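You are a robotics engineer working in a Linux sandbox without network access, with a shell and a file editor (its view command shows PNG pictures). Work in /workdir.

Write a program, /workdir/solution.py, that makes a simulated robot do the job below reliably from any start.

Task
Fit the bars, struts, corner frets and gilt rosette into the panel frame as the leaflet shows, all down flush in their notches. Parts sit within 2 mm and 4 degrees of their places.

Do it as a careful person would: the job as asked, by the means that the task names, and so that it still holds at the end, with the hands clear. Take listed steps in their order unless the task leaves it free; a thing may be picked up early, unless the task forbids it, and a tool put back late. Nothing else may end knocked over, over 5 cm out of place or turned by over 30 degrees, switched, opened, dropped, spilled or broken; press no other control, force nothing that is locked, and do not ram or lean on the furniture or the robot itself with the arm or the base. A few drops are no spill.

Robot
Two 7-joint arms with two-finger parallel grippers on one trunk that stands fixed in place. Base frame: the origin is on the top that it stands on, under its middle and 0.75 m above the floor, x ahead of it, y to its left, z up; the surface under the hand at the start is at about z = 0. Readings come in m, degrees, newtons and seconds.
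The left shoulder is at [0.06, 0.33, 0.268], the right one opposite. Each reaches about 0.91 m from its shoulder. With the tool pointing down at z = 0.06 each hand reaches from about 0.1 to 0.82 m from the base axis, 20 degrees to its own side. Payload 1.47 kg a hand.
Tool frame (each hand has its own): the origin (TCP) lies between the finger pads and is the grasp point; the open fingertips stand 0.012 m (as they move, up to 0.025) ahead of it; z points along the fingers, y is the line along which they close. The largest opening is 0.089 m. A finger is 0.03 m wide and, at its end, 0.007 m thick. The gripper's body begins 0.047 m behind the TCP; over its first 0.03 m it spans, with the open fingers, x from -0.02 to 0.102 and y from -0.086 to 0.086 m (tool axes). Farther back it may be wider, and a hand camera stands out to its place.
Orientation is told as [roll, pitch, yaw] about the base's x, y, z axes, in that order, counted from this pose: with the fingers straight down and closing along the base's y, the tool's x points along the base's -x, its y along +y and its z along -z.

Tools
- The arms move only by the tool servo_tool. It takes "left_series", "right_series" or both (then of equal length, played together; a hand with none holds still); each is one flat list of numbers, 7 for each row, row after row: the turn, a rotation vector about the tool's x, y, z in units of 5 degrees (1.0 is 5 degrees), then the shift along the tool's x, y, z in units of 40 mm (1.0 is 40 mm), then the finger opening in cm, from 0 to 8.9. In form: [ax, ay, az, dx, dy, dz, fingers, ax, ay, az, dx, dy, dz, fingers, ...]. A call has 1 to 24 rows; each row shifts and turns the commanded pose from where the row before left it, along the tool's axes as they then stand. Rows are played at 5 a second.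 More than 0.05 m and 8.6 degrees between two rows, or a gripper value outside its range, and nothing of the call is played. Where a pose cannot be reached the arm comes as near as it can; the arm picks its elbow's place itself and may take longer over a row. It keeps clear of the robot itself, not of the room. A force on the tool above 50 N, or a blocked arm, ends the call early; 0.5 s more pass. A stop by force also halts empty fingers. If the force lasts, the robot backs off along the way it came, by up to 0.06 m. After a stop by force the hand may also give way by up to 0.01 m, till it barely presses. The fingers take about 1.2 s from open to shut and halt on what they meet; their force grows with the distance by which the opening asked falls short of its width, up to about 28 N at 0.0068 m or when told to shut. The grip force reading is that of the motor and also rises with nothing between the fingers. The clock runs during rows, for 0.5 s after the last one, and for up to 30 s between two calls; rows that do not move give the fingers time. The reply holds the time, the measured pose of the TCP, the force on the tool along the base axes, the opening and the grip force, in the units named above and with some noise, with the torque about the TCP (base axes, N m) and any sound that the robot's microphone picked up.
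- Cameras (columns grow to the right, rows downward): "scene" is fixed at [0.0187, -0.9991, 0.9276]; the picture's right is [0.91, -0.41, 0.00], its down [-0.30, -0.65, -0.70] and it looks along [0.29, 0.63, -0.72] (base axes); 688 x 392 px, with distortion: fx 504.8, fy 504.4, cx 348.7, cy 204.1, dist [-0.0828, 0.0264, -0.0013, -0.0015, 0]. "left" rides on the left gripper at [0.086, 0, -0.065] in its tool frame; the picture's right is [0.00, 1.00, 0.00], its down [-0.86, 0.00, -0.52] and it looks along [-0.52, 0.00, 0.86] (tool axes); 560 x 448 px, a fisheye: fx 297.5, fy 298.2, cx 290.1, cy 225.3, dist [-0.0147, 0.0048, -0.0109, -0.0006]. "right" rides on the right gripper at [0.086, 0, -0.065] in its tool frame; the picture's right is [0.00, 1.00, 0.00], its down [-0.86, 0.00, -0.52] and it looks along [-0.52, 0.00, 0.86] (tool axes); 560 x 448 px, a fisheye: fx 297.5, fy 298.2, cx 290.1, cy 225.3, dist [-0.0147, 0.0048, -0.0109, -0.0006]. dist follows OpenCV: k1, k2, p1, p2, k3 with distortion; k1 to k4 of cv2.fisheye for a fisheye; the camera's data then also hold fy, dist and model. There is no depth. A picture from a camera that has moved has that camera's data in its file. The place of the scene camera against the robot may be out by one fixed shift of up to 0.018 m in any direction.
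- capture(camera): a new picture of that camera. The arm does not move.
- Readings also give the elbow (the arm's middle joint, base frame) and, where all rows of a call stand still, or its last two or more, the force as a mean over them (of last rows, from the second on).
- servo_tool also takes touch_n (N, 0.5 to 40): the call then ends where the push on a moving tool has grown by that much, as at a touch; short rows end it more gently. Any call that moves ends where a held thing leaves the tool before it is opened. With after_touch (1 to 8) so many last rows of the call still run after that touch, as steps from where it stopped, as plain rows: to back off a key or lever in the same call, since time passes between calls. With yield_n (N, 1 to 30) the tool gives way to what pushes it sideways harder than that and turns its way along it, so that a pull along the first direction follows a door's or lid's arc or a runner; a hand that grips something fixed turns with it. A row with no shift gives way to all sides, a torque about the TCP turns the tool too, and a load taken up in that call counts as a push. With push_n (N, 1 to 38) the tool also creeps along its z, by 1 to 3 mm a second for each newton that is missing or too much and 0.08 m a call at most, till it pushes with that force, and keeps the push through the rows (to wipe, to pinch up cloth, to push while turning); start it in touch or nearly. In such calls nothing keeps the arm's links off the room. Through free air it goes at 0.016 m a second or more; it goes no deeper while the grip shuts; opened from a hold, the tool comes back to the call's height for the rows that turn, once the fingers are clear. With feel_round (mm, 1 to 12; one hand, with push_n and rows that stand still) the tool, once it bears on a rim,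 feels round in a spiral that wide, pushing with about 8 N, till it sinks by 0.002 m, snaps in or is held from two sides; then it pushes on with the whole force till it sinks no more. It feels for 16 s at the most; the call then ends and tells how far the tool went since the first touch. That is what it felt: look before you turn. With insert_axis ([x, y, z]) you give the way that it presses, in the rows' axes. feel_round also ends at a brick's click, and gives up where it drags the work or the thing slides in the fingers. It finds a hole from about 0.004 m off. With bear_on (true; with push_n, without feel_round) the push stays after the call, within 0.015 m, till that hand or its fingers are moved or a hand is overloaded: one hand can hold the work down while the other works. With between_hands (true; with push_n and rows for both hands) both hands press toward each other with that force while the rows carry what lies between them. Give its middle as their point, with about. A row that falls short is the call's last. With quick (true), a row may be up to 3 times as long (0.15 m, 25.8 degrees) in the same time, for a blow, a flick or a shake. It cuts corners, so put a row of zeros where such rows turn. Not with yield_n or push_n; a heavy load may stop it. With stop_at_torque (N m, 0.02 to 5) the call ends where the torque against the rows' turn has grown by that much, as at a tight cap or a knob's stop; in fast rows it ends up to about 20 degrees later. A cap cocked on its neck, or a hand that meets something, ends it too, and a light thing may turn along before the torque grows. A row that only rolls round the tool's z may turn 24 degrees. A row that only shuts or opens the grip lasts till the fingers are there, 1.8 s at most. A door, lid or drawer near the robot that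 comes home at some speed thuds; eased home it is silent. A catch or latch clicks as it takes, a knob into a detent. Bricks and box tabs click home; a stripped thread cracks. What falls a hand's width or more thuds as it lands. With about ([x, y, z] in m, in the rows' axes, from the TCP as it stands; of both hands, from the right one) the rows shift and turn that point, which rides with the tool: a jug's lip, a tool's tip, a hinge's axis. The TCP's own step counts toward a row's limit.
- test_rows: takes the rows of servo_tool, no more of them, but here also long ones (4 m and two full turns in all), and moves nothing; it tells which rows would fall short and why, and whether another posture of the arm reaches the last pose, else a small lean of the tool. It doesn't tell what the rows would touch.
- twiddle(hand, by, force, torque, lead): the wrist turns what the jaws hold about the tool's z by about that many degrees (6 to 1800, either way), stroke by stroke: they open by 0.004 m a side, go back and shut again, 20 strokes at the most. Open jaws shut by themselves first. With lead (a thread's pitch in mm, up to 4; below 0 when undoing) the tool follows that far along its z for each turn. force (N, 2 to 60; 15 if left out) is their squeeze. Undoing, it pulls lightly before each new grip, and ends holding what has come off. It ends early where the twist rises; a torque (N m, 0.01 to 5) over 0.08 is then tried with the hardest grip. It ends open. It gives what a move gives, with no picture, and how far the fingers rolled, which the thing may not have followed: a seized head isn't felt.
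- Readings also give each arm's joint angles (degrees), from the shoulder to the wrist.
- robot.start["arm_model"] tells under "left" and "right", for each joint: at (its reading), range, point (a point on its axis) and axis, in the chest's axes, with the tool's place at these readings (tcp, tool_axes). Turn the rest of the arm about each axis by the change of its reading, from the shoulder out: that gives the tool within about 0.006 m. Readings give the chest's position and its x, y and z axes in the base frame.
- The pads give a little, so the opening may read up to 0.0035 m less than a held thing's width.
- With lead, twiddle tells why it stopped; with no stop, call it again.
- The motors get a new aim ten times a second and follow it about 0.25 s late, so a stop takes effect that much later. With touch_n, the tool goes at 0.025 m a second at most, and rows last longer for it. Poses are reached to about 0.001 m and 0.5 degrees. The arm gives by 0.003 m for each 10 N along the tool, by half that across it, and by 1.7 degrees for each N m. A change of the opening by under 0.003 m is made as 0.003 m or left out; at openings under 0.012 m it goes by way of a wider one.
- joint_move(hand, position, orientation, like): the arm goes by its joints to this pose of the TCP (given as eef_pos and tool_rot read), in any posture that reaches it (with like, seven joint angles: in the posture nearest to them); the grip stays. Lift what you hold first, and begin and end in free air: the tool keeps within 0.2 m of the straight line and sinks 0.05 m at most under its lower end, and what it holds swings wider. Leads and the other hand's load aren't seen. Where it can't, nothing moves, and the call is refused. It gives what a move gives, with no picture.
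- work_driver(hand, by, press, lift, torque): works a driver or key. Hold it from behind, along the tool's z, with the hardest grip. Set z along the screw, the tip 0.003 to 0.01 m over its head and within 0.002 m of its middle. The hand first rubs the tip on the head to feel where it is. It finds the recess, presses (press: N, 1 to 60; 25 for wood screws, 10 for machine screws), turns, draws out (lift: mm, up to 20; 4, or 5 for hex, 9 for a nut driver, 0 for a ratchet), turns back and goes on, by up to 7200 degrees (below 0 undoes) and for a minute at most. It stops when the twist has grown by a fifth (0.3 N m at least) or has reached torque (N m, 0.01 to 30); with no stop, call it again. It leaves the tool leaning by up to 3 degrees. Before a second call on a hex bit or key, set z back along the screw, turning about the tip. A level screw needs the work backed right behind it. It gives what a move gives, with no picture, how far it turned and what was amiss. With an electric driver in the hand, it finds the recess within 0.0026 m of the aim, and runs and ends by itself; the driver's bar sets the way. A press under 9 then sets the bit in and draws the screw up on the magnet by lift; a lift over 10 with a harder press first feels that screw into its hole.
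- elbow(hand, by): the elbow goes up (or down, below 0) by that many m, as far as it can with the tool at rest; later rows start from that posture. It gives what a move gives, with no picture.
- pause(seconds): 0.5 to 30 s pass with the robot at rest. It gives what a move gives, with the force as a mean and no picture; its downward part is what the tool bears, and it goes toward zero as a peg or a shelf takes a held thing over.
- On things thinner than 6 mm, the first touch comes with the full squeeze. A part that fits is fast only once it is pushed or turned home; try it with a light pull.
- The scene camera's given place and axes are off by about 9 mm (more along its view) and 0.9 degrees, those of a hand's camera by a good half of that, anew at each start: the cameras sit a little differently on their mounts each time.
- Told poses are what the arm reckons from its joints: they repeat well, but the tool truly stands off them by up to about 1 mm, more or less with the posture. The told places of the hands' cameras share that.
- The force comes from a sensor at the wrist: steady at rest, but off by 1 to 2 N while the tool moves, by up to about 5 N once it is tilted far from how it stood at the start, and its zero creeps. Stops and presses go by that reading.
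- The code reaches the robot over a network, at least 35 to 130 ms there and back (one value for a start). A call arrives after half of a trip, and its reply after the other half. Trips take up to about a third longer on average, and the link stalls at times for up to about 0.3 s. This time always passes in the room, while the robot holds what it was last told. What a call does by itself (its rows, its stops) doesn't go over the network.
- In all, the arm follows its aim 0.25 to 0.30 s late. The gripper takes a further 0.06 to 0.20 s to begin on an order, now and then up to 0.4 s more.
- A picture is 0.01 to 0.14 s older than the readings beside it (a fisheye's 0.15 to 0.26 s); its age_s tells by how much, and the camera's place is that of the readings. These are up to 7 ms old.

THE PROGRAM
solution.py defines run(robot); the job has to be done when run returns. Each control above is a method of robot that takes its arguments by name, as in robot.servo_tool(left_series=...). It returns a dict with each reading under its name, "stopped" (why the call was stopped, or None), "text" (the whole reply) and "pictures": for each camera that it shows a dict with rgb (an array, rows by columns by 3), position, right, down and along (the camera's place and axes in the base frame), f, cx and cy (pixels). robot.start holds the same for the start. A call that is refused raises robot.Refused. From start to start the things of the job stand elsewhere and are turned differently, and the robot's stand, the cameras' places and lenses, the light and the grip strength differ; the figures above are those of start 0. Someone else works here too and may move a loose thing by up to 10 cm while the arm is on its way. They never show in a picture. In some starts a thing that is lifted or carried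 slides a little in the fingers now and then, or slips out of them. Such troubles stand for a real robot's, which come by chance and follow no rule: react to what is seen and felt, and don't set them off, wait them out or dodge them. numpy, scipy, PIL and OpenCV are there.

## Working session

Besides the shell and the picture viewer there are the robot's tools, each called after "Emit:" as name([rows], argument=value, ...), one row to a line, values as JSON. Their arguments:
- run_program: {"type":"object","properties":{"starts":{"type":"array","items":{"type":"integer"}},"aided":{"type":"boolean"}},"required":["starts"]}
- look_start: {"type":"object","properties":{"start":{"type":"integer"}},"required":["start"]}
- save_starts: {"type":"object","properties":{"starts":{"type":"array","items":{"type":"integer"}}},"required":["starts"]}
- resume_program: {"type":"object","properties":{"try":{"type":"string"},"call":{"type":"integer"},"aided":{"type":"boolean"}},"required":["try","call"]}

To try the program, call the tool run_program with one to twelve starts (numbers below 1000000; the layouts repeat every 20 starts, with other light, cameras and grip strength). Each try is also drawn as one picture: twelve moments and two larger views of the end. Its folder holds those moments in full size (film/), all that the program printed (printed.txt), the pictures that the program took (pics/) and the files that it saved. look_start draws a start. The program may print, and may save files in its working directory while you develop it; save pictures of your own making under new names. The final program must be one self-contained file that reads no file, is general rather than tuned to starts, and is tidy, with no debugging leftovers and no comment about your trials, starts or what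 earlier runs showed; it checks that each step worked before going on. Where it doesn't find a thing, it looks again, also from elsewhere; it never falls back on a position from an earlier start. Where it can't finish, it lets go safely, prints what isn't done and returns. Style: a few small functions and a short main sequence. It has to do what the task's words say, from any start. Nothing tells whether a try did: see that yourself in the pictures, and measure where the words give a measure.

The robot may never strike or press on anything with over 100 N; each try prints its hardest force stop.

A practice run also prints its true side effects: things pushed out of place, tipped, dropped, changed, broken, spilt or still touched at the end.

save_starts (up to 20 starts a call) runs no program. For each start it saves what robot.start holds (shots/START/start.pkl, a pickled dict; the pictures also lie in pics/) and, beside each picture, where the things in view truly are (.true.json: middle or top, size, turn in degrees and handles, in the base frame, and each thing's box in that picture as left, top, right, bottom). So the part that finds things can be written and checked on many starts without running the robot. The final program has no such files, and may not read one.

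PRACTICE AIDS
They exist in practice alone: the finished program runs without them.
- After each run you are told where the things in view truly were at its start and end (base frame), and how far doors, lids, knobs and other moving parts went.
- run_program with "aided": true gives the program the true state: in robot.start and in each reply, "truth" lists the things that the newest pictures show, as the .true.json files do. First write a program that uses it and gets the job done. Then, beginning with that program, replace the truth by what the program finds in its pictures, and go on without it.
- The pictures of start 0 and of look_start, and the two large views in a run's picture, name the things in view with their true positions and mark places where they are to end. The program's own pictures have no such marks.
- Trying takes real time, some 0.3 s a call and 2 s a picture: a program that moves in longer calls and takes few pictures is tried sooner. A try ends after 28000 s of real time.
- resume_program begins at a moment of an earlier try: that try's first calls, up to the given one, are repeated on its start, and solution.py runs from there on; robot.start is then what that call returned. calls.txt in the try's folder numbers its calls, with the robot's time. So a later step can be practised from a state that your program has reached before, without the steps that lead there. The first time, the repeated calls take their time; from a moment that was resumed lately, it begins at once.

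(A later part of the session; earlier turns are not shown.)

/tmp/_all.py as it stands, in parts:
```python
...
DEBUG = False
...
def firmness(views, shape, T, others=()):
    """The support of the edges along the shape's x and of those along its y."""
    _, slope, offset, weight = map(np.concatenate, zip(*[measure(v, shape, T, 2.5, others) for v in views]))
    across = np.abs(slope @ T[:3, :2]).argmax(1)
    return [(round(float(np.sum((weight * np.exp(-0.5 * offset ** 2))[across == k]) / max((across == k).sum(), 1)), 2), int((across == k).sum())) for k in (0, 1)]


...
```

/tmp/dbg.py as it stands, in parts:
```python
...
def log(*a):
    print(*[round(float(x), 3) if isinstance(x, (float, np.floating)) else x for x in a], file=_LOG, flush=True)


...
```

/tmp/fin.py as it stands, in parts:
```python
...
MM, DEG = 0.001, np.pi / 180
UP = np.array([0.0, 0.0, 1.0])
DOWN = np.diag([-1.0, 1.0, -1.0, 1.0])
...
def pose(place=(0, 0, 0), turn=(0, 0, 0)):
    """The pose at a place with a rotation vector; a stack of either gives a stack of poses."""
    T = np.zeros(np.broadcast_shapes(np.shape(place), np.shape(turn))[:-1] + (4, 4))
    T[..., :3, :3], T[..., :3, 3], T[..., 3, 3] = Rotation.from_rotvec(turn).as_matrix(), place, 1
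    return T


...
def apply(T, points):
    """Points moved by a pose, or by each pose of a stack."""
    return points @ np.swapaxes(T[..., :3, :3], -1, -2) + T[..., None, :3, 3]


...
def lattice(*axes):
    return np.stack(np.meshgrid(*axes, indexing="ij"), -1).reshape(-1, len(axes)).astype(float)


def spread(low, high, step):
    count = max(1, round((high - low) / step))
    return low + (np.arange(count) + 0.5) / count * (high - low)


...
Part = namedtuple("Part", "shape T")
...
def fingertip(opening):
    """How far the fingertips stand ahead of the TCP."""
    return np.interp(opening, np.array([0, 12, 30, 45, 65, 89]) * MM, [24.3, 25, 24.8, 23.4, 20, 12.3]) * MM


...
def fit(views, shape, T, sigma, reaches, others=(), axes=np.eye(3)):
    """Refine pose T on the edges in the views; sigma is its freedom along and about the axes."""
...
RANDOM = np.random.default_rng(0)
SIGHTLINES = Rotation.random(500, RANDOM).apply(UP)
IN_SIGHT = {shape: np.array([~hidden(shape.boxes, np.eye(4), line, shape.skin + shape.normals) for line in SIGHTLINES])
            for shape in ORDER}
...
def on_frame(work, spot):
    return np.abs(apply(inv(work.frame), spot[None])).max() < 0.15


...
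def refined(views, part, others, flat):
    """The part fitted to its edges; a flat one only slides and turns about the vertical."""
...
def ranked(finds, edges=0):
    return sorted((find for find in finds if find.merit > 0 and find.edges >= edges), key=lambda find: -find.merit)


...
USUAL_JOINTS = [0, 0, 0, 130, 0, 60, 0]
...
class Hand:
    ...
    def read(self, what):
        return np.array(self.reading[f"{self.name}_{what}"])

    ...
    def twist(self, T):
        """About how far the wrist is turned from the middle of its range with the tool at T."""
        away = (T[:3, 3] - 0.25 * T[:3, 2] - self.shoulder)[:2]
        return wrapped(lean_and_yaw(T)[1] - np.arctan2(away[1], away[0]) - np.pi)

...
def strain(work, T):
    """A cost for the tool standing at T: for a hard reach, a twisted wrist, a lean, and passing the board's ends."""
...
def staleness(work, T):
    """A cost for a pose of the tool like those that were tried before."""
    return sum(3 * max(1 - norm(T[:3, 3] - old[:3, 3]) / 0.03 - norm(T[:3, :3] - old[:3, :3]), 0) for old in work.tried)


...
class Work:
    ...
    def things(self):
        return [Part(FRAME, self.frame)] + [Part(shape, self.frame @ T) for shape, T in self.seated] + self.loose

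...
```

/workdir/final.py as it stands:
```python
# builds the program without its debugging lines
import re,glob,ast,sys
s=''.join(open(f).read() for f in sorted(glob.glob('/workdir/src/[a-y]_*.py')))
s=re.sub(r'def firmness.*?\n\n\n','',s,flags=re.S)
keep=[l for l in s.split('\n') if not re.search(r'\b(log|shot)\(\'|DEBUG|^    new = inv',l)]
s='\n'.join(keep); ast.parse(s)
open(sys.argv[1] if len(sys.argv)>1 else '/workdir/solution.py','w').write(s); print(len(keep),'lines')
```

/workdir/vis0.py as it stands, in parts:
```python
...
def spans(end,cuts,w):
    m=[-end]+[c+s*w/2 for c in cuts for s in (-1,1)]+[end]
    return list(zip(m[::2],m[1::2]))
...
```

```bash
cd /workdir; sed -n 420,800p /tmp/fin.py
```

```text
def paper_colour(view, frame):
    cells = lattice(spread(-0.1, 0.1, 0.008), spread(-0.1, 0.1, 0.008), [-0.009])
    colours = sample(view.image, view.pixel(apply(frame, cells)))
    return np.median(colours[colours[:, 1] >= np.percentile(colours[:, 1], 70)], 0)


def woodiness(view, paper):
    """Per pixel: 1 for red wood or gold, -1 for anything else, 0 where unsure."""
    red, green, blue = 2 * np.log(cv2.GaussianBlur(view.image, (0, 0), 0.8) / paper).transpose(2, 0, 1)
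    redder = (red - green) / np.interp(green, [-2.5, -1, 0], [0.4, 0.2, 0.08]) - 1
    golden = np.min([green - blue - 0.4, red - green + 0.1, green + 1.3], 0) / 0.3
    return (np.interp(np.maximum(redder, golden), [-1, 0, 0.4], [-1, 0, 1]) * view.clear).astype(np.float32)


def explain(views, part):
    """Take a known thing out of the views' wood maps."""
    for view in views:
        taken = cv2.dilate(view.outline(part.shape.boxes, part.T).astype(np.uint8), np.ones((3, 3))) > 0
        view.wood[taken & ((view.wood < 0) if part.shape is FRAME else (view.wood > 0))] = 0


def cover(views, shape, poses, count=np.positive):
    """For each pose, the wood maps summed over the area that the shape would show, as if from 0.2 m."""
    points, total = apply(poses, shape.skin), 0
    for view in views:
        rays = apply(inv(poses), view.T[None, :3, 3])[:, 0] - shape.middle
        facing = np.maximum(rays / norm(rays, axis=1, keepdims=True) @ shape.normals.T, 0)
        facing *= IN_SIGHT[shape][(rays @ SIGHTLINES.T).argmax(1)] * 0.2 ** 2 / np.square(points - view.T[:3, 3]).sum(-1)
        total = total + (facing * count(sample(view.wood, view.pixel(points)))).sum(1)
    return total * (points[..., 2].min(1) > -4 * MM) * (points[..., 2].mean(1) < 0.06)


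def ground(work, points):
    """Height of the table, board or paper under points."""
    on_board, on_paper = [(np.abs((points - T[:3, 3]) @ T[:3, :2]) < size).all(-1)
                          for T, size in ((work.board, (0.165, 0.39)), (work.frame, 0.11))]
    return 0.012 * on_board + 0.004 * on_paper


def on_frame(work, spot):
    return np.abs(apply(inv(work.frame), spot[None])).max() < 0.15


def climb(work, views, shape, spot, flat):
    """Poses of the shape through a spot that cover the most wood, by random climbing; the best first."""
    count, middle = 400 if flat else 900, shape.middle
    turns = UP * RANDOM.uniform(-np.pi, np.pi, (count, 1)) if flat else Rotation.random(count, RANDOM).as_rotvec()
    poses = pose(spot, turns) @ pose(-shape.skin[RANDOM.integers(len(shape.skin), size=count)])
    if flat:
        poses[:, 2, 3] = ground(work, apply(poses, middle[None])[:, 0]) + 9 * MM
        poses[:count // 2 * on_frame(work, spot), 2, 3] = FRAME_HEIGHT + 18 * MM
    spans = shape.skin.var(0)
    freedom = np.r_[(spans / 0.006 ** 2) ** 0.25, 1 / np.sqrt(spans.sum() - spans)] * ([1, 1, 0, 0, 0, 1] if flat else 1)
    scores = cover(views, shape, poses)
    for size in np.geomspace(5 * MM, 0.8 * MM, 30 if flat else 70):
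        best = np.argsort(-scores)[:max(int(count * (size / (10 * MM)) ** 2), 16)]
        poses, scores = poses[best], scores[best]
        steps = RANDOM.uniform(-1, 1, (len(poses), 6)) ** 5 * 4 * size * freedom
        trials = poses @ pose(middle + steps[:, :3], steps[:, 3:]) @ pose(-middle)
        gains = cover(views, shape, trials) - scores
        poses[gains > 0], scores = trials[gains > 0], scores + np.maximum(gains, 0)
    return poses[np.argsort(-scores)]


def distinct(shape, poses, count):
    """The first few poses that differ clearly from each other."""
    kept = []
    for T in poses:
        if all(distance(shape.boxes, apply(inv(other) @ T, shape.skin)).max() > 4 * MM for other in kept):
            kept.append(T)
    return kept[:count]


def refined(views, part, others, flat):
    """The part fitted to its edges; a flat one only slides and turns about the vertical."""
    others, T = [o for o in others if norm(o.T[:3, 3] - part.T[:3, 3]) < 0.25], part.T
    sigma = np.r_[[2 * MM] * 3, [6 * DEG] * 3] * ([1, 1, 1e-3, 1e-4, 1e-4, 1] if flat else 1)
    for reaches in ((5, 4, 3), (3, 2)):
        T = fit(views, part.shape, T, sigma, reaches, others)
    return Part(part.shape, T), *support(views, part.shape, T, others)


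def at_rest(work, part):
    """Whether a part can lie so: on the table in front of the leaflet, on the board or on things there."""
    points = apply(part.T, part.shape.skin)
    middle = points.mean(0)
    if any(np.mean(distance(shape.boxes, apply(inv(T), points)) < MM) > 0.5 for shape, T in work.things()):
        return False
    low = points[:, 2].min() < (0.037 if ground(work, middle) else 0.004) and middle[2] < 0.06
    return low and middle[0] < work.board[0, 3] + 0.2


def guesses(work, views, spot, flat):
    """Parts that could be the wood at a spot, along with those that look much like them."""
    parts = [Part(shape, T) for shape in ORDER for T in distinct(shape, climb(work, views, shape, spot, flat), 2)]
    areas = np.array([cover(views, shape, T[None])[0] for shape, T in parts])
    return [like for part, area in zip(parts, areas) if area > 0.75 * areas.max() for like in lookalikes(part, flat)]


def lookalikes(part, flat=False):
    """The part, the other kind of bar, and the same overturned; a flat part stays flat."""
    shapes = BARS if part.shape in BARS else [part.shape]
    return [Part(shape, part.T @ over) for shape in shapes for over in shape.overturns if abs(over[2, 2]) > 0.9 or not flat]


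def jiggled(part):
    """One of the part's lookalikes, shifted and turned a little at random."""
    likes = lookalikes(part)
    shape, T = likes[RANDOM.integers(len(likes))]
    spans = shape.skin.std(0)
    shift, turn = RANDOM.normal(0, 2 * MM + spans ** 2 / 0.2), RANDOM.normal(0, 3 * MM / np.sqrt(spans @ spans - spans ** 2))
    return Part(shape, T @ pose(shape.middle + shift, turn) @ pose(-shape.middle))


def judged(work, views, guess, flat=False):
    """A guess fitted to the edges, and rated by them and by the wood it covers. Flat and upright is the likeliest."""
    part, edges, count = refined(views, guess, work.things(), flat)
    wood, whole = [cover(views, part.shape, part.T[None], way)[0] for way in (np.positive, np.abs)]
    merit = ((edges - 0.3) * count + wood / 60e-6) * (1 if flat else 0.85) * (1 if part.T[2, 2] > 0.7 else 0.93)
    return Find(merit * at_rest(work, part), edges * (wood > max(1.7 - 2 * edges, 0.25) * whole), part)


def ranked(finds, edges=0):
    return sorted((find for find in finds if find.merit > 0 and find.edges >= edges), key=lambda find: -find.merit)


def identify(work, views, spot):
    """The part that best explains the wood at a spot, or None. On the frame, where outlines tell less, more is tried."""
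    finds = [judged(work, views, guess, True) for guess in guesses(work, views, spot, True)]
    if on_frame(work, spot) or not any(find.edges > 0.55 and find.part.T[2, 3] > 0.018 for find in ranked(finds, 0.42)[:1]):
        finds += [judged(work, views, guess) for guess in guesses(work, views, spot, False)]
        for count in [4] * 25 + [1] * 25 if on_frame(work, spot) else ():
            finds += [judged(work, views, jiggled(find.part)) for find in ranked(finds)[:count]]
        finds += [judged(work, views, like) for find in ranked(finds, 0.42)[:1] for like in lookalikes(find.part)]
    return next((find.part for find in ranked(finds, 0.42)), None)


def find_loose(work, views):
    """Note the parts that the views show, apart from the seated ones."""
    work.loose = []
    for view in views:
        view.wood = woodiness(view, work.paper)
    for thing in work.things():
        explain(views, thing)
    cells = lattice(spread(-0.28, 0.195, 5 * MM), spread(-0.13, 0.56, 5 * MM) * work.hand.side, [-0.015, -0.005, 0.005, 0.015])
    cells = apply(work.board, cells)
    pixels = [view.pixel(cells) for view in views]
    ranges = np.array([norm(cells - v.T[:3, 3], axis=1) + 9 * (sample(v.clear, p) < 1) for v, p in zip(views, pixels)])
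    used = (ranges <= np.sort(ranges, 0)[5]) & (ranges < 9)
    untried = used.sum(0) >= 2
    for _ in range(35):
        votes = sum(sample(cv2.GaussianBlur(v.wood, (0, 0), 2), p) * u for v, p, u in zip(views, pixels, used))
        votes *= untried / (used.sum(0) + 0.5)
        best = votes.argmax()
        if votes[best] < 0.45:
            break
        part = identify(work, [view for view, u in zip(views, used[:, best]) if u], cells[best])
        if part:
            work.loose.append(part)
            explain(views, part)
        untried &= norm((cells - cells[best])[:, :2], axis=1) > (0.005 if part else 0.025)


# ---------------------------------------------------------------- hands

WIDE = 0.089
USUAL_JOINTS = [0, 0, 0, 130, 0, 60, 0]
BODY = np.r_[lattice([-0.02, 0.04, 0.102], [-0.086, 0, 0.086], [-0.047]), lattice([-0.05, 0.11], [-0.06, 0.06], [-0.1]),
             lattice([-0.05, 0.05], [-0.05, 0.05], [-0.18, -0.28])]


def tool_pose(place, yaw, pitch=0):
    """The tool pointing down; a pitch above 0 makes its camera look more steeply down."""
    return pose(place) @ spin(yaw) @ pose(turn=(0, pitch * DEG, 0)) @ DOWN


def lean_and_yaw(T):
    """Split the tool's orientation into a yaw and a lean (a level rotation vector) after it."""
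    lean = shortest_turn(-UP, T[:3, 2])
    upright = pose(turn=-lean) @ T @ DOWN
    return lean, np.arctan2(upright[1, 0], upright[0, 0])


class Hand:
    """One arm with its gripper and camera, and the part that it holds, posed in the tool frame."""

    def __init__(self, robot, name):
        self.robot, self.name, self.reading = robot, name, robot.start
        self.side = 1 if name == "left" else -1
        self.shoulder = np.array(robot.start["arm_model"][name]["point"][1]) + robot.start["chest position"]
        self.opening, self.aim, self.calls, self.mount, self.held = WIDE, self.tool, 1, np.zeros(6), None

    def read(self, what):
        return np.array(self.reading[f"{self.name}_{what}"])

    @property
    def tool(self):
        turn = Rotation.from_euler("xyz", self.read("tool_rot"), degrees=True)
        return pose(self.read("eef_pos"), turn.as_rotvec()) @ DOWN

    def twist(self, T):
        """About how far the wrist is turned from the middle of its range with the tool at T."""
        away = (T[:3, 3] - 0.25 * T[:3, 2] - self.shoulder)[:2]
        return wrapped(lean_and_yaw(T)[1] - np.arctan2(away[1], away[0]) - np.pi)

    def lowest(self, T):
        """Height of the lowest point of the gripper and its load with the tool at T."""
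        load = apply(self.held.T, self.held.shape.skin) if self.held else UP[None] * fingertip(0)
        return apply(T, np.r_[BODY, load])[..., 2].min(-1)

    def way(self, goal, pace, unwind=False):
        """Poses from the present aim to goal, pace metres apart at most; gripper and load don't dip as they turn."""
        (lean0, yaw0), (lean1, yaw1) = lean_and_yaw(self.aim), lean_and_yaw(goal)
        turn, start = wrapped(yaw1 - yaw0), self.aim[:3, 3]
        if unwind:
            needed = self.twist(goal) - self.side * self.read("joint angles")[6] * DEG
            turn += 2 * np.pi * round((needed - turn) / (2 * np.pi))
        shift = goal[:3, 3] - start
        count = int(np.ceil(max(norm(shift) / pace, (abs(turn) + norm(lean1 - lean0)) / (8 * DEG), 1)))
        share = np.linspace(0, 1, count + 1)[:, None]
        poses = pose(start + shift * share, lean0 + (lean1 - lean0) * share) @ pose(turn=UP * (yaw0 + turn * share)) @ DOWN
        lows = self.lowest(poses)
        return [raised(T, max(min(lows[0], lows[-1]) - low, 0)) for T, low in zip(poses[1:], lows[1:])]

    def play(self, poses, **options):
        """Send the tool through the poses; tells whether it was stopped or fell short.

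        Rows count from the commanded pose, which is followed here by reckoning: the readings
        scatter round it, so they only correct it by their running mean since the last stop.
        """
        for first in range(0, len(poses), 24):
            rows = []
            for after in poses[first:first + 24]:
                step, self.aim = inv(self.aim) @ after, after
                rows += [*(rotvec(step) / (5 * DEG)), *(step[:3, 3] / 0.04), self.opening * 100]
            self.reading = self.robot.servo_tool(**{f"{self.name}_series": [float(x) for x in rows]}, **options)
            error = np.r_[self.tool[:3, 3] - self.aim[:3, 3], rotvec(self.tool @ inv(self.aim))]
            free = norm(self.read("ft_force")) < 2
            if self.reading["stopped"] or norm(error[:3]) > (4 if free else 8) * MM or norm(error[3:]) > 3 * DEG:
                self.aim, self.calls = self.tool, 1
                return True
        if free:
            self.calls = min(self.calls + 1, 6)
            self.aim = nudge(self.aim, error / self.calls)
        return False

    def move(self, goal, pace=0.04, unwind=False):
        """Go straight to goal through free air."""
        if self.play(self.way(goal, pace, unwind) + [goal]):
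            raise Setback(f"the {self.name} hand was stopped on its way")

    def travel(self, goal, pace=0.04):
        """Move with the wrist turning the way that keeps it in its range; the elbow sags with that and is put up again."""
        self.move(goal, pace, unwind=True)
        if abs(self.read("joint angles")[2]) > 15:
            self.reading = self.robot.elbow(hand=self.name, by=0.3)

    def feel(self, goal, newtons, pace=0.004):
        """Go straight toward goal until something pushes back; tells whether something did."""
        return self.play(self.way(goal, pace), touch_n=newtons)

    def fingers(self, opening):
        """Open or shut the fingers; gives the gap they come to."""
        self.opening = opening
        self.play([self.aim])
        return float(self.read("finger_gap"))

    def look(self):
        picture = self.robot.capture(camera=self.name)["pictures"][self.name]
        return View(picture, self.tool, float(self.read("finger_gap")), self.mount)

    def rise(self, height):
        """Go straight up until all of the gripper and its load is at least that high."""
        lacking = height - self.lowest(self.aim)
        if lacking > 0:
            self.move(raised(self.aim, lacking), pace=0.02)

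    def untangle(self):
        """Where the shoulder or the wrist has flipped over, go aside and back into the usual posture."""
        if np.abs(self.read("joint angles")[[2, 4]]).max() > 75:
            aside = [0.36, 0.36 * self.side, 0.3]
            self.rise(0.15)
            self.play(self.way(tool_pose(aside, 180), 0.04, unwind=True))
            self.reading = self.robot.joint_move(hand=self.name, position=aside, orientation=[0, 0, 180], like=USUAL_JOINTS)
            self.aim, self.calls = self.tool, 1

    def park(self):
        self.rise(0.15)
        self.travel(tool_pose((0.36, 0.4 * self.side, 0.27), 180 + 90 * self.side))


# ---------------------------------------------------------------- choosing a grasp

Grasp = namedtuple("Grasp", "cost part tool width opening target lift")


def finger_points(width, opening):
    """Points in the tool frame over the room that both fingers need while they shut on that width."""
    tip, inner = fingertip(width), opening / 2
    across = np.linspace(-0.015, 0.015, 7)
    points = np.r_[lattice(across, [inner, inner + 0.0075], tip - np.array([0, 4]) * MM),
                   lattice(across, [inner, inner + 0.007, inner + 0.0137], tip - np.array([7.7, 16, 24, 32]) * MM),
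                   lattice(across[::6], [inner, inner + 0.007], tip - np.arange(2, 24, 2) * MM),
                   lattice(across[::3], [inner, inner + 0.021], tip - np.array([40, 50]) * MM)]
    return np.r_[points, points * [1, -1, 1]]


def solids(work, but=None):
    """Boxes and poses of all there is to bump into, but for one part."""
    things = [(thing.shape.boxes, thing.T) for thing in work.things() if thing is not but]
    return things + [(BOARD, work.board), (BACKING, work.frame)]


def clearance(points, solids):
    """Least distance of points from the solids, up to 3 cm."""
    gaps = [0.03]
    for boxes, T in solids:
        local = apply(inv(T), points)
        close = ((boxes[:, 0] < local.max(0) + 0.03) & (boxes[:, 1] > local.min(0) - 0.03)).all(1)
        gaps.append(distance(boxes[close], local).min())
    return min(gaps)


def strain(work, T):
    """A cost for the tool standing at T: for a hard reach, a twisted wrist, a lean, and passing the board's ends."""
    wrist = T[:3, 3] - 0.247 * T[:3, 2] - work.hand.shoulder
    x, y, z = apply(inv(work.board) @ T, BODY).T
    overhang = max((x - 0.17 - 0.4 * z).max(), (np.abs(y) - 0.43 - np.maximum(z - 0.15, 0)).max())
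    excesses = [(0.235 - norm(wrist[:2])) / 0.012, (norm(wrist) - 0.62) / 0.012, overhang / 0.02, (0.005 - z.min()) / 0.005,
                (abs(work.hand.twist(T)) / DEG - 125) / 10, (np.arccos(-T[2, 2].clip(-1, 1)) / DEG - 20) / 15]
    return np.sum(np.maximum(excesses, 0) ** 2)


def staleness(work, T):
    """A cost for a pose of the tool like those that were tried before."""
    return sum(3 * max(1 - norm(T[:3, 3] - old[:3, 3]) / 0.03 - norm(T[:3, :3] - old[:3, :3]), 0) for old in work.tried)


def holds(part):
    """Ways to hold a part as it lies: a cost, the tool's pose in the part's frame, and the width between the pads."""
    shape, down = part.shape, -part.T[2, :3]
    for (centre, axis, width, cost), way in itertools.product(shape.pinches, (1, -1)):
        if abs(axis @ down) > 0.75:
            continue
        y = axis * way
        x = np.cross(y, down) / norm(np.cross(y, down))
        square = pose(centre, Rotation.from_matrix(np.array([x, y, np.cross(x, y)]).T).as_rotvec())
        cost += (x @ (shape.middle - centre) > 3 * MM) * (1.5 if shape in BARS else -0.5)
        pitch, depth, aside = lattice((0, -12, 12, -25, 25, 42, 60), (9.5, 6.5, 4, 2, 0), (0, -7, 7, -12.5, 12.5)).T
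        tips = square @ pose(turn=np.outer(pitch * DEG, (0, 1, 0))) @ pose(np.c_[aside, 0 * aside, depth] * MM)
        pads = [lattice(spread(-0.014, 0.014, 2 * MM), [side * (width / 2 - 4 * MM)], spread(-0.015, -MM, MM)) for side in (1, -1)]
        contact = np.min([(distance(shape.boxes, apply(tips, pad)) < 0).mean(1) for pad in pads], 0)
        costs = cost + np.abs(pitch) / 10 + np.abs(aside) / 10 + 1.5 / (contact + 1e-3) - 1.5
        yield from ((c, T @ pose(-UP * fingertip(width)), width) for c, T in zip(costs[contact > 0.11], tips[contact > 0.11]))


def room_to_take(part, tool, width, others):
    """The cost of a tight squeeze for the open fingers round the part, and the best opening."""
    options = [(np.inf, None)]
    if distance(part.shape.boxes, apply(tool, finger_points(width, width + 5 * MM))).min() > 1.2 * MM:
        for spare, price in ((12 * MM, 0), (8 * MM, 1), (5 * MM, 3)):
            room = clearance(apply(part.T @ tool, finger_points(width, width + spare)), others)
            options += [(price + 2.5 * max(3.5 - room / MM, 0), width + spare)] * bool(room > MM)
    return min(options)


def release_height(target, tool, width, others):
    """How far above the target a part has to be let go for the fingers to be free there, or None."""
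    points = apply(target @ tool, finger_points(width, width + 7 * MM))
    free = itertools.takewhile(lambda lift: clearance(points + UP * lift, others) > 0.4 * MM, np.arange(6)[::-1] * MM)
    return min(free, default=None)


def plan_grasp(work, part, targets, best):
    """The cheapest way to take the part to one of the target poses, if it is cheaper than the best so far."""
    others = solids(work, but=part)
    if clearance(apply(raised(part.T, 8 * MM), part.shape.skin), others) < -2 * MM:
        return best
    options = [(cost + strain(work, part.T @ tool) + staleness(work, part.T @ tool), tool, width)
               for cost, tool, width in holds(part)]
    for cost, tool, width in sorted(options, key=lambda option: option[0]):
```

```bash
cd /workdir; sed -n 800,1220p /tmp/fin.py
```

```text
    for cost, tool, width in sorted(options, key=lambda option: option[0]):
        if cost >= best.cost:
            break
        squeeze, opening = room_to_take(part, tool, width, others)
        for target in targets if cost + squeeze < best.cost else ():
            turning = abs(work.hand.twist(target @ tool) - work.hand.twist(part.T @ tool)) / np.pi
            leaning = norm(lean_and_yaw(target @ tool)[0]) / (8 * DEG)
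            total = cost + squeeze + strain(work, target @ tool) + staleness(work, target @ tool) + turning + leaning
            lift = release_height(target, tool, width, others) if total < best.cost else None
            if lift is not None and total + lift / (3 * MM) < best.cost:
                best = Grasp(total + lift / (3 * MM), part, tool, width, opening, target, lift)
    return best


def free_spots(work, shape, rests, but=None):
    """The roomiest poses for setting a part down on this hand's side of the board, one for each heading."""
    others, spots = solids(work, but)[:-2], []
    middles = lattice([0, -0.04, 0.04, 0.08], np.array([0.22, 0.19, 0.25, 0.28, 0.31, 0.34]) * work.hand.side, [-0.004])
    for rest, turn in itertools.product(rests, range(0, 360, 30)):
        lying = spin(turn) @ pose(apply(rest, shape.middle[None])[0] * [-1, -1, 0]) @ rest
        poses = [work.board @ T for T in pose(middles) @ lying if (np.abs(apply(T, shape.skin)[:, :2]) < (0.16, 0.385)).all()]
        rooms = [clearance(apply(T, shape.skin), others) for T in poses]
        spots += [poses[np.argmax(rooms)]] if max(rooms, default=0) > 0.012 else []
    return spots


def brinks(work, stick):
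    """Poses on the end of the board from which an overturned bar or strut rolls off, a quarter turn nearer to upright."""
    side, others = work.hand.side, solids(work, stick)[:-2]
    offsets = (0, -0.04, 0.04) + (0.08, -0.08, 0.12) * (stick.shape is STRUT)
    poses = [work.board @ pose((x, 0.393 * side, z), (roll * side * DEG, 0, 0)) @ twin
             for x in offsets for roll, z in ((90, -0.007), (180, -0.004)) for twin in stick.shape.twins]
    return [T for T in poses if clearance(apply(T, stick.shape.skin), others) > 0.02]


def resting_places(work, part):
    """Groups of poses to set a part down in: upright or, failing that, nearer to upright by quarter turns."""
    shape, tipped = part.shape, part.T[2, 2] < 0.9
    yield free_spots(work, shape, [np.eye(4)], but=part)
    if tipped and shape in STICKS:
        yield brinks(work, part)
    elif tipped:
        yield free_spots(work, shape, shape.sides, but=part)
        yield free_spots(work, shape, shape.overturns[-1:], but=part)


def in_the_way(work, shape, seat):
    """The loose parts that lie in or over a seat."""
    shaft = apply(pose(np.outer((0, 0.015, 0.03), UP)) @ seat, shape.skin).reshape(-1, 3)
    return [part for part in work.loose if clearance(shaft, [(part.shape.boxes, part.T)]) < MM]


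def plan_next(work, shape):
    """The best grasp to seat a part of this shape; failing a good one, to shift such a part or one in its way."""
    best, parts = Grasp(80, *[None] * 6), [part for part in work.loose if part.shape is shape]
    seats = [work.frame @ place @ twin for place in work.free_places(shape) for twin in shape.twins]
    barred = [in_the_way(work, shape, seat) for seat in seats]
    for part in parts:
        free = [seat for seat, others in zip(seats, barred) if all(other is part for other in others)]
        best = plan_grasp(work, part, free, best) if free else best
    to_seat, best = best, best._replace(cost=best.cost - 10)
    near = [other for other in work.loose if other.shape is not shape
            and clearance(apply(other.T, other.shape.skin), [(shape.boxes, part.T) for part in parts]) < 0.015]
    for group in (min(barred, key=len), parts, near):
        for part in group if best.part is to_seat.part and best.cost > 0 else ():
            for spots in resting_places(work, part):
                best = plan_grasp(work, part, spots, best)
                if best.part:
                    break
    return (to_seat, True) if best.target is to_seat.target else (best, False)


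def plan_shove(work, shape):
    """First and last pose of the shut fingers to push a part of this shape out of a tight spot, or None."""
    best, parts = (15, None), [part for part in work.loose if part.shape is shape]
    for part, turn, aside, length in itertools.product(parts, range(0, 360, 90), (0, -4 * MM, 4 * MM), (0.04, 0.07)):
        points, others = apply(part.T, shape.skin), solids(work, but=part)
        track = levelled(part.T @ pose(shape.middle), points[:, 2].min() + 4 * MM) @ spin(turn)
        shifts = pose(np.linspace(0, length, 6)[:, None] * track[:3, 0])
        behind, swept = apply(inv(track), points)[:, 0].min() - 0.02, apply(shifts, points).reshape(-1, 3)
        if clearance(swept, others[:-2]) < -2 * MM or swept[:, 0].max() > work.board[0, 3] + 0.17:
            continue
        freed = max(clearance(apply(shifts[-1] @ part.T, p.centre[None]), others[:-2]) for p in shape.pinches)
        for yaw in (0, 180):
            path = shifts @ track @ tool_pose((behind, aside, fingertip(0)), yaw)
            room = max(clearance(apply(path, finger_points(0, 0)).reshape(-1, 3), others), 1e-6)
            cost = strain(work, path[0]) + strain(work, path[-1]) + staleness(work, path[0]) + (0.03 - freed) / (2 * MM) + 8 * MM / room
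            best = (cost, (path[0], path[-1])) if cost < best[0] else best
    return best[1]


# ---------------------------------------------------------------- looking round

CLEAR = 0.08
FRAME_VIEWS = [(-100, 0.16, 20), (0, 0.12, 5), (75, 0.1, 5), (45, 0.07, 0), (-45, 0.07, 0)]
SIDE_VIEWS = [(0, 0.2, -90, 10), (0, 0.2, 0, 15), (0.03, 0.3, 0, 10), (-0.03, 0.3, 50, 15), (0, 0.25, 90, 10), (0.05, 0.27, 125, 15)]


class Work:
    """The hand at work and what it knows: the board, the frame, and the seated and the loose parts."""

    def __init__(self, robot):
        self.hand, self.other = Hand(robot, "right"), Hand(robot, "left")
        self.board = self.frame = self.paper = None
        self.seated, self.loose, self.tried, self.surveyed, self.setbacks = [], [], [], False, 0

    def things(self):
        return [Part(FRAME, self.frame)] + [Part(shape, self.frame @ T) for shape, T in self.seated] + self.loose

    def free_places(self, shape):
        return [place for place in shape.places if not any(place is T for _, T in self.seated)]

    def missing(self):
        return [shape for shape in ORDER for _ in self.free_places(shape)]

    def change_hands(self):
        self.hand.park()
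        self.hand, self.other, self.surveyed = self.other, self.hand, False


def study_frame(work):
    """Find the frame, and on it the true place of the hand's camera; gives the views of it."""
    hand = work.hand
    hand.rise(0.12)
    hand.untangle()
    hand.opening = WIDE
    for y, frame in ((0, work.frame), (0, None), (0.15 * hand.side, None)):
        hand.travel(tool_pose((0.4, y, 0.28), 180 + 55 * hand.side, 28))
        views = [hand.look()]
        frame = spot_frame(views[0]) if frame is None else frame
        if frame is None:
            continue
        for yaw, height, pitch in FRAME_VIEWS:
            hand.travel(frame @ spin(180 + hand.side * yaw) @ tool_pose((0.035, 0, height), 0, pitch))
            views.append(hand.look())
        frame, mount = fit_mount(views, PAPER, frame, hand.mount, (30, 18, 11, 7, 4), work.seated)
        frame, mount = fit_mount(views, FRAME, frame, mount, (4, 3, 2, 1.5), work.seated)
        seated = [(shape, frame @ T) for shape, T in work.seated]
        if min(support([view], FRAME, frame, seated)[0] for view in views) > 0.42:
            work.frame, work.paper, hand.mount = frame, paper_colour(views[1], frame), mount
            work.board = frame if work.board is None else work.board
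            return views
    raise Setback("the frame is not to be seen")


def sits_flush(work, views, shape, place):
    """Whether the edges of a part down in that place show nearly as well as those of the frame."""
    others = [(s, work.frame @ T) for s, T in work.seated if T is not place]
    usual = support(views, FRAME, work.frame, others)[0]
    others.append((FRAME, work.frame))
    seen = fit(views, shape, work.frame @ place, [0.7 * MM, 0.7 * MM, 0.3 * MM, 1e-5, 1e-5, 0.5 * DEG], (4, 3, 2), others)
    noted = any(T is place for _, T in work.seated)
    return support(views, shape, seen, others)[0] > (0.7 if noted else 0.83) * usual


def inspect(work):
    """Look at the panel from all round and note the places in which a part sits flush; gives the views."""
    views = study_frame(work)
    work.seated = [(shape, T) for shape in ORDER for T in shape.places if sits_flush(work, views[1:], shape, T)]
    return views


def survey(work):
    """Find the loose parts on the frame and on this hand's side of it, each time from slightly other places."""
    hand, views = work.hand, inspect(work)
    for x, y, yaw, pitch in SIDE_VIEWS:
        x, y = (x, y * hand.side) + RANDOM.uniform(-0.01, 0.01, 2) * min(work.setbacks, 3)
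        hand.travel(work.board @ tool_pose((x, y, 0.17), 180 + yaw * hand.side, pitch))
        views.append(hand.look())
    find_loose(work, views)
    work.surveyed = True


# ---------------------------------------------------------------- picking and placing

def carry(work, target):
    """Take the held part over a target pose, just clear of all that lies about."""
    hand, goal = work.hand, target @ inv(work.hand.held.T)
    height = max(apply(T, shape.skin)[:, 2].max() for shape, T in work.things()) + 0.012
    hand.move(raised(hand.aim, height - hand.lowest(hand.aim)), pace=0.03)
    hand.travel(raised(goal, height - hand.lowest(goal)), pace=0.03)


def pick(work, grasp):
    """Look at the part again from close by, and take hold of it."""
    hand, part = work.hand, grasp.part
    work.tried.append(part.T @ grasp.tool)
    hand.rise(CLEAR)
    hand.untangle()
    hand.opening = grasp.opening
    hand.travel(raised(part.T @ grasp.tool @ pose(-UP * 0.03), 0.035))
    view = hand.look()
    others = [thing for thing in work.things() if thing is not part]
    seen, edges, count = refined([view], part, others, abs(part.T[2, 2]) > 0.999)
    if edges < 0.42:
        raise Setback(f"the {part.shape.name} is not where it was")
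    hand.move(seen.T @ grasp.tool @ pose(-UP * 0.03))
    if hand.feel(seen.T @ grasp.tool, 5):
        raise Setback("the fingers met something")
    gap = hand.fingers(0)
    work.loose = [thing for thing in work.loose if thing is not part]
    hand.held = Part(part.shape, inv(hand.tool) @ seen.T)
    if not -5 * MM < gap - grasp.width < 3 * MM:
        hand.held = None
        hand.fingers(grasp.opening)
        raise Setback(f"the fingers missed the {part.shape.name}")


def let_go(hand, spare):
    hand.fingers(min(float(hand.read("finger_gap")) + spare, WIDE))
    hand.held = None
    hand.move(hand.aim @ pose(-UP * 0.02), pace=0.01)


def set_down(work, target):
    """Put the held part on the board."""
    hand, (shape, held) = work.hand, work.hand.held
    carry(work, target)
    hand.feel(raised(target, -6 * MM) @ inv(held), 4)
    rolls_off = shape in STICKS and target[2, 2] < 0.5
    let_go(hand, 25 * MM if rolls_off else 7 * MM)
    work.loose.append(Part(shape, target))
    work.surveyed &= not rolls_off


def shove(work, first, last):
    """Push a loose part along with the shut fingertips."""
    hand, work.surveyed = work.hand, False
    work.tried.append(first)
    hand.rise(CLEAR)
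    hand.opening = 0
    hand.travel(raised(first, 0.06))
    if not hand.feel(first, 4):
        hand.feel(last, 3)


def sight(work):
    """Measure the frame and the part in the fingers in one picture; the frame's known height corrects the camera."""
    view, (shape, held) = work.hand.look(), work.hand.held
    others = [(s, work.frame @ T) for s, T in work.seated] + [(shape, view.tool @ held)]
    seen = fit([view], FRAME, work.frame, [2 * MM, 2 * MM, MM, 0.1 * DEG, 0.1 * DEG, DEG], (8, 5, 3, 2, 1.5), others)
    frame = levelled(seen, FRAME_HEIGHT)
    view.T = frame @ inv(seen) @ view.T
    sigma = [2 * MM, 0.7 * MM, 0.4 * MM, 0.5 * DEG, 1.5 * DEG, 0.5 * DEG]
    T = fit([view], shape, view.tool @ held, sigma, (8, 5, 3, 2, 2), axes=view.tool[:3, :3])
    shift, turn = gap_between(view.tool @ held, T)
    if shift > 2.5 * MM or turn > 2.5 * DEG or support([view], shape, T)[0] < 0.38:
        raise Setback(f"the {shape.name} has slid in the fingers")
    if support([view], FRAME, frame, others)[0] < 0.42:
        raise Setback("the frame is not where it was")
    work.hand.held, work.frame = Part(shape, inv(view.tool) @ T), frame


def rub(hand, seat, radius):
    """Slide the held part round in a small circle while it bears down; where it sinks, its seat is there."""
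    row, height = np.arange(1, 21), (hand.tool - seat)[2, 3]
    out, angle = radius * np.minimum(np.minimum(row, 20 - row) / 2, 1), row * 30 * DEG
    depth = height - np.minimum(1 + 0.12 * row, 3) * MM
    hand.play(list(pose(np.c_[out * np.cos(angle), out * np.sin(angle), depth]) @ seat))
    sunk = hand.read("ft_force")[2] < 3
    return pose((hand.tool - hand.aim)[:3, 3] * [sunk, sunk, 0]) @ seat


def let_in(work, spot, lift):
    """Lower the held part into its notches until it is lift above its seat, rubbing it round where it catches.

    A part that is well in is never drawn up again, as it could take its neighbours along.
    """
    hand = work.hand
    for _ in range(3):
        hand.move(raised(work.frame @ spot, 0.023) @ inv(hand.held.T), pace=0.01)
        sight(work)
        seat = work.frame @ spot @ inv(hand.held.T)
        hand.move(raised(seat, 0.021))
        for radius in (0, 1.2, 1.6, 2):
            seat = rub(hand, seat, radius * MM) if radius else seat
            hand.feel(raised(seat, lift - 1.5 * MM), 4, pace=0.003)
            height = (hand.tool - seat)[2, 3]
            if height < max(lift + 1.4 * MM, 2.5 * MM):
                return
        if height < 6 * MM:
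            return
    raise Setback(f"the {hand.held.shape.name} does not go in")


def press(hand, top, radius):
    """Push on a spot with the shut fingertips, rubbing it round if need be; tells whether it goes down flush."""
    flush = tool_pose(top + UP * fingertip(0), lean_and_yaw(hand.aim)[1] / DEG)
    hand.move(raised(flush, 0.024))
    hand.feel(raised(flush, -5 * MM), 8)
    if radius and (hand.tool - flush)[2, 3] > 2 * MM:
        rub(hand, flush, radius)
        hand.feel(raised(flush, -5 * MM), 8)
    height = (hand.tool - flush)[2, 3]
    hand.move(raised(flush, 0.024))
    return abs(height) < 1.5 * MM


def press_home(hand, shape, T):
    """Press a part down into its place T, again and again if it sticks; tells whether it is then flush."""
    hand.rise(0.062)
    hand.fingers(0)
    flush = any(all([press(hand, top, radius * MM) for top in apply(T, shape.tops)]) for radius in (0, 0, 1.5, 2.5, 0))
    hand.rise(CLEAR)
    return flush


def seat(work, grasp):
    """Fit the held part into its place, press it home and check it by touch and by sight."""
    shape, spot = grasp.part.shape, inv(work.frame) @ grasp.target
    place = min(work.free_places(shape), key=lambda T: norm((T - spot)[:3, 3]))
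    carry(work, grasp.target)
    sight(work)
    work.tried.append(grasp.target @ grasp.tool)
    let_in(work, spot, grasp.lift)
    let_go(work.hand, 7 * MM)
    flush = press_home(work.hand, shape, work.frame @ spot)
    view = work.hand.look()
    seen, edges, _ = refined([view], Part(shape, work.frame @ spot), work.things(), True)
    if not flush or edges < 0.42:
        raise Setback(f"the {shape.name} does not sit flush")
    work.seated, work.setbacks = work.seated + [(shape, place)], 0


def put_aside(work):
    """After a setback, set down whatever is still in the fingers."""
    hand, (shape, held) = work.hand, work.hand.held
    if hand.fingers(0) < 5 * MM:
        hand.held = None
        return
    lying = hand.aim @ held
    spots = free_spots(work, shape, [np.eye(4)]) or [raised(lying, 0.021 - lying[2, 3])]
    set_down(work, min(spots, key=lambda T: strain(work, T @ inv(held)) + gap_between(T, lying)[1]))


# ---------------------------------------------------------------- the job

def advance(work):
    """Do the next thing that the job needs."""
    if not work.surveyed:
        return survey(work)
    shape = work.missing()[0]
    grasp, to_seat = plan_next(work, shape)
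    if grasp.part is None:
        push = plan_shove(work, shape)
        if push:
            return shove(work, *push)
        work.change_hands()
        raise Setback(f"the {work.other.name} hand finds no {shape.name} to take")
    pick(work, grasp)
    if to_seat:
        seat(work, grasp)
    else:
        set_down(work, grasp.target)
    if not work.missing():
        work.surveyed = False
        inspect(work)


def attempt(work, step):
    """Run a step; after a setback the hand has to look round again."""
    try:
        step(work)
    except (Setback, work.hand.robot.Refused) as trouble:
        print(f"Looking again: {trouble}.")
        work.setbacks, work.surveyed = work.setbacks + 1, False


def run(robot):
    work = Work(robot)
    attempt(work, Work.change_hands)
    for step in range(95):
        if work.hand.held:
            attempt(work, put_aside)
        elif work.missing() and work.setbacks < 10 and step < 90:
            attempt(work, advance)
    attempt(work, Work.change_hands)
    print("Not fitted:", ", ".join(shape.name for shape in work.missing()) or "nothing")
```

```bash
cd /workdir; awk 'length>120{print FILENAME":"FNR": "length": "$0}' /tmp/fin.py; grep -n "seen, edges" -A3 src/f_job.py | cut -c1-220; nproc; uptime
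```

```text
/tmp/fin.py:176: 124:     def __init__(self, name, rows, rounded=(), pinches=(), places=(), symmetry=1, overturns=(), sides=(), tops=[(0, 0, 9)]):
/tmp/fin.py:447: 121:         facing *= IN_SIGHT[shape][(rays @ SIGHTLINES.T).argmax(1)] * 0.2 ** 2 / np.square(points - view.T[:3, 3]).sum(-1)
/tmp/fin.py:472: 121:     freedom = np.r_[(spans / 0.006 ** 2) ** 0.25, 1 / np.sqrt(spans.sum() - spans)] * ([1, 1, 0, 0, 0, 1] if flat else 1)
/tmp/fin.py:522: 124:     return [Part(shape, part.T @ over) for shape in shapes for over in shape.overturns if abs(over[2, 2]) > 0.9 or not flat]
/tmp/fin.py:530: 125:     shift, turn = RANDOM.normal(0, 2 * MM + spans ** 2 / 0.2), RANDOM.normal(0, 3 * MM / np.sqrt(spans @ spans - spans ** 2))
/tmp/fin.py:547: 121:     """The part that best explains the wood at a spot, or None. On the frame, where outlines tell less, more is tried."""
/tmp/fin.py:549: 124:     if on_frame(work, spot) or not any(find.edges > 0.55 and find.part.T[2, 3] > 0.018 for find in ranked(finds, 0.42)[:1]):
/tmp/fin.py:564: 127:     cells = lattice(spread(-0.28, 0.195, 5 * MM), spread(-0.13, 0.56, 5 * MM) * work.hand.side, [-0.015, -0.005, 0.005, 0.015])
/tmp/fin.py:640: 123:         poses = pose(start + shift * share, lean0 + (lean1 - lean0) * share) @ pose(turn=UP * (yaw0 + turn * share)) @ DOWN
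/tmp/fin.py:672: 123:         """Move with the wrist turning the way that keeps it in its range; the elbow sags with that and is put up again."""
/tmp/fin.py:703: 124:             self.reading = self.robot.joint_move(hand=self.name, position=aside, orientation=[0, 0, 180], like=USUAL_JOINTS)
/tmp/fin.py:748: 124:     excesses = [(0.235 - norm(wrist[:2])) / 0.012, (norm(wrist) - 0.62) / 0.012, overhang / 0.02, (0.005 - z.min()) / 0.005,
/tmp/fin.py:770: 131:         pads = [lattice(spread(-0.014, 0.014, 2 * MM), [side * (width / 2 - 4 * MM)], spread(-0.015, -MM, MM)) for side in (1, -1)]
/tmp/fin.py:773: 126:         yield from ((c, T @ pose(-UP * fingertip(width)), width) for c, T in zip(costs[contact > 0.11], tips[contact > 0.11]))
/tmp/fin.py:820: 126:         poses = [work.board @ T for T in pose(middles) @ lying if (np.abs(apply(T, shape.skin)[:, :2]) < (0.16, 0.385)).all()]
/tmp/fin.py:827: 122:     """Poses on the end of the board from which an overturned bar or strut rolls off, a quarter turn nearer to upright."""
/tmp/fin.py:886: 136:             cost = strain(work, path[0]) + strain(work, path[-1]) + staleness(work, path[0]) + (0.03 - freed) / (2 * MM) + 8 * MM / room
/tmp/fin.py:895: 133: SIDE_VIEWS = [(0, 0.2, -90, 10), (0, 0.2, 0, 15), (0.03, 0.3, 0, 10), (-0.03, 0.3, 50, 15), (0, 0.25, 90, 10), (0.05, 0.27, 125, 15)]
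/tmp/fin.py:950: 122:     seen = fit(views, shape, work.frame @ place, [0.7 * MM, 0.7 * MM, 0.3 * MM, 1e-5, 1e-5, 0.5 * DEG], (4, 3, 2), others)
109:    seen, edges, count = refined([view], part, others, abs(part.T[2, 2]) > 0.999)
110-    log('pick', part.shape.name, 'moved', (seen.T - part.T)[:3, 3] * 1e3, rotvec(seen.T @ inv(part.T)) / DEG, edges, count, firmness([view], *seen, others))
111-    shot('pick', view, [seen])
112-    if edges < 0.42:
--
243:    seen, edges, _ = refined([view], Part(shape, work.frame @ spot), work.things(), True)
244-    log('placed', 'flush', flush, (inv(work.frame @ spot) @ seen.T)[:3, 3] * 1e3, rotvec(inv(work.frame @ spot) @ seen.T) / DEG, edges)
245-    shot('placed', view, [seen])
246-    if not flush or edges < 0.42:
2
 11:07:37 up  4:09,  0 users,  load average: 1.40, 1.90, 1.95
```

```bash
cd /workdir; cp -r src src_030b; python3 - <<'E'
import glob
R=[
("def __init__(self, name, rows, rounded=(), pinches=(), places=(), symmetry=1, overturns=(), sides=(), tops=[(0, 0, 9)]):",
 "def __init__(self, name, rows, rounded=(), pinches=(), places=(), symmetry=1, overturns=(), sides=(),\n                 tops=((0, 0, 9),)):"),
("        facing *= IN_SIGHT[shape][(rays @ SIGHTLINES.T).argmax(1)] * 0.2 ** 2 / np.square(points - view.T[:3, 3]).sum(-1)\n",
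 "        facing *= IN_SIGHT[shape][(rays @ SIGHTLINES.T).argmax(1)]\n        facing *= 0.2 ** 2 / np.square(points - view.T[:3, 3]).sum(-1)\n"),
("    freedom = np.r_[(spans / 0.006 ** 2) ** 0.25, 1 / np.sqrt(spans.sum() - spans)] * ([1, 1, 0, 0, 0, 1] if flat else 1)\n",
 "    freedom = np.r_[(spans / 0.006 ** 2) ** 0.25, 1 / np.sqrt(spans.sum() - spans)]\n    freedom *= [1, 1, 0, 0, 0, 1] if flat else 1\n"),
("    return [Part(shape, part.T @ over) for shape in shapes for over in shape.overturns if abs(over[2, 2]) > 0.9 or not flat]",
 "    return [Part(shape, part.T @ over) for shape in shapes for over in shape.overturns\n            if abs(over[2, 2]) > 0.9 or not flat]"),
("    shift, turn = RANDOM.normal(0, 2 * MM + spans ** 2 / 0.2), RANDOM.normal(0, 3 * MM / np.sqrt(spans @ spans - spans ** 2))\n",
 "    shift = RANDOM.normal(0, 2 * MM + spans ** 2 / 0.2)\n    turn = RANDOM.normal(0, 3 * MM / np.sqrt(spans @ spans - spans ** 2))\n"),
('"""The part that best explains the wood at a spot, or None. On the frame, where outlines tell less, more is tried."""',
 '"""The part that best explains the wood at a spot, or None. Outlines tell less on the frame, so more is tried."""'),
("    if on_frame(work, spot) or not any(find.edges > 0.55 and find.part.T[2, 3] > 0.018 for find in ranked(finds, 0.42)[:1]):\n",
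 "    plain = any(find.edges > 0.55 and find.part.T[2, 3] > 0.018 for find in ranked(finds, 0.42)[:1])\n    if on_frame(work, spot) or not plain:\n"),
("    cells = lattice(spread(-0.28, 0.195, 5 * MM), spread(-0.13, 0.56, 5 * MM) * work.hand.side, [-0.015, -0.005, 0.005, 0.015])\n    cells = apply(work.board, cells)\n",
 "    ahead, aside = spread(-0.28, 0.195, 5 * MM), spread(-0.13, 0.56, 5 * MM) * work.hand.side\n    cells = apply(work.board, lattice(ahead, aside, [-0.015, -0.005, 0.005, 0.015]))\n"),
("        poses = pose(start + shift * share, lean0 + (lean1 - lean0) * share) @ pose(turn=UP * (yaw0 + turn * share)) @ DOWN\n",
 "        yaws = pose(turn=UP * (yaw0 + turn * share))\n        poses = pose(start + shift * share, lean0 + (lean1 - lean0) * share) @ yaws @ DOWN\n"),
('"""Move with the wrist turning the way that keeps it in its range; the elbow sags with that and is put up again."""',
 '"""Move with the wrist turning the way that keeps it in its range; a sagging elbow is put up again."""'),
("            self.reading = self.robot.joint_move(hand=self.name, position=aside, orientation=[0, 0, 180], like=USUAL_JOINTS)",
 "            self.reading = self.robot.joint_move(hand=self.name, position=aside, orientation=[0, 0, 180],\n                                                 like=USUAL_JOINTS)"),
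("    excesses = [(0.235 - norm(wrist[:2])) / 0.012, (norm(wrist) - 0.62) / 0.012, overhang / 0.02, (0.005 - z.min()) / 0.005,\n                (abs(work.hand.twist(T)) / DEG - 125) / 10, (np.arccos(-T[2, 2].clip(-1, 1)) / DEG - 20) / 15]",
 "    excesses = [(0.235 - norm(wrist[:2])) / 0.012, (norm(wrist) - 0.62) / 0.012, overhang / 0.02,\n                (0.005 - z.min()) / 0.005, (abs(work.hand.twist(T)) / DEG - 125) / 10,\n                (np.arccos(-T[2, 2].clip(-1, 1)) / DEG - 20) / 15]"),
("        pads = [lattice(spread(-0.014, 0.014, 2 * MM), [side * (width / 2 - 4 * MM)], spread(-0.015, -MM, MM)) for side in (1, -1)]",
 "        pads = [lattice(spread(-0.014, 0.014, 2 * MM), [side * (width / 2 - 4 * MM)], spread(-0.015, -MM, MM))\n                for side in (1, -1)]"),
("        yield from ((c, T @ pose(-UP * fingertip(width)), width) for c, T in zip(costs[contact > 0.11], tips[contact > 0.11]))",
 "        firm = contact > 0.11\n        yield from ((c, T @ pose(-UP * fingertip(width)), width) for c, T in zip(costs[firm], tips[firm]))"),
("        poses = [work.board @ T for T in pose(middles) @ lying if (np.abs(apply(T, shape.skin)[:, :2]) < (0.16, 0.385)).all()]",
 "        poses = [work.board @ T for T in pose(middles) @ lying\n                 if (np.abs(apply(T, shape.skin)[:, :2]) < (0.16, 0.385)).all()]"),
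('"""Poses on the end of the board from which an overturned bar or strut rolls off, a quarter turn nearer to upright."""',
 '"""Poses on the board\'s end from which an overturned bar or strut rolls off, a quarter turn nearer to upright."""'),
("            cost = strain(work, path[0]) + strain(work, path[-1]) + staleness(work, path[0]) + (0.03 - freed) / (2 * MM) + 8 * MM / room\n",
 "            cost = strain(work, path[0]) + strain(work, path[-1]) + staleness(work, path[0])\n            cost += (0.03 - freed) / (2 * MM) + 8 * MM / room\n"),
("(0.03, 0.3, 0, 10), (-0.03, 0.3, 50, 15),","(0.03, 0.3, 0, 10),\n              (-0.03, 0.3, 50, 15),"),
("    seen = fit(views, shape, work.frame @ place, [0.7 * MM, 0.7 * MM, 0.3 * MM, 1e-5, 1e-5, 0.5 * DEG], (4, 3, 2), others)\n",
 "    sigma = [0.7 * MM, 0.7 * MM, 0.3 * MM, 1e-5, 1e-5, 0.5 * DEG]\n    seen = fit(views, shape, work.frame @ place, sigma, (4, 3, 2), others)\n"),
("    seen, edges, count = refined([view], part, others, abs(part.T[2, 2]) > 0.999)","    seen, edges, _ = refined([view], part, others, abs(part.T[2, 2]) > 0.999)"),
("/ DEG, edges, count, firmness(","/ DEG, edges, _, firmness("),
("    seen, edges, _ = refined([view], Part(shape, work.frame @ spot), work.things(), True)","    _, edges, _ = refined([view], Part(shape, work.frame @ spot), work.things(), True)"),
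("    log('placed', 'flush', flush, (inv","    seen = refined([view], Part(shape, work.frame @ spot), work.things(), True)[0]  # DEBUG\n    log('placed', 'flush', flush, (inv"),
]
F={f:open(f).read() for f in glob.glob('src/[a-f]_*.py')}
for a,b in R:
    n=sum(s.count(a) for s in F.values())
    if n!=1: print('MISS',n,a[:70]); continue
    for f in F: F[f]=F[f].replace(a,b)
for f,s in F.items(): open(f,'w').write(s)
E
python3 final.py /tmp/fin.py; awk 'length>120{print FNR": "length}' /tmp/fin.py
python3 - <<'E'
import ast,builtins,re
s=open('/tmp/fin.py').read(); t=ast.parse(s)
# unused top-level names / methods, unused locals, undefined names
names=[n.name for n in ast.walk(t) if isinstance(n,(ast.FunctionDef,ast.ClassDef))]
for n in t.body:
    if isinstance(n,ast.Assign):
        names+=[x.id for g in n.targets for x in ast.walk(g) if isinstance(x,ast.Name)]
for n in names:
    if len(re.findall(r'\b'+n+r'\b',s))<2: print('unused',n)
top=set(names)|set(dir(builtins))|{'itertools','namedtuple','cv2','np','inv','norm','Rotation'}
for f in ast.walk(t):
    if isinstance(f,ast.FunctionDef):
        st={x.id for x in ast.walk(f) if isinstance(x,ast.Name) and isinstance(x.ctx,ast.Store)}|{a.arg for x in ast.walk(f) if isinstance(x,ast.arguments) for a in x.args+([x.kwarg] if x.kwarg else [])}
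        ld={x.id for x in ast.walk(f) if isinstance(x,ast.Name) and isinstance(x.ctx,ast.Load)}
        if st-ld-{'_','self'}: print(f.name,'unused locals',st-ld-{'_','self'})
        if ld-st-top: print(f.name,'undefined',ld-st-top)
E
```

```text
1193 lines
unused run
lattice undefined {'axes'}
attempt undefined {'trouble'}
```

```bash
cd /workdir; python3 final.py; cp solution.py final_031.py; grep -n -i "debug\|log(\|shot(\|open(" solution.py; python3 -c "import solution"; md5sum solution.py; sync; ps aux | grep -c "t3[01].py"
```

```text
1193 lines
394:    shade = 2 * np.log(view.flat(view.image.mean(2), corner, size, step) + 1)
429:    red, green, blue = 2 * np.log(cv2.GaussianBlur(view.image, (0, 0), 0.8) / paper).transpose(2, 0, 1)
e8226bec3952bf90b0e33bd3970e02e8  solution.py
0
```

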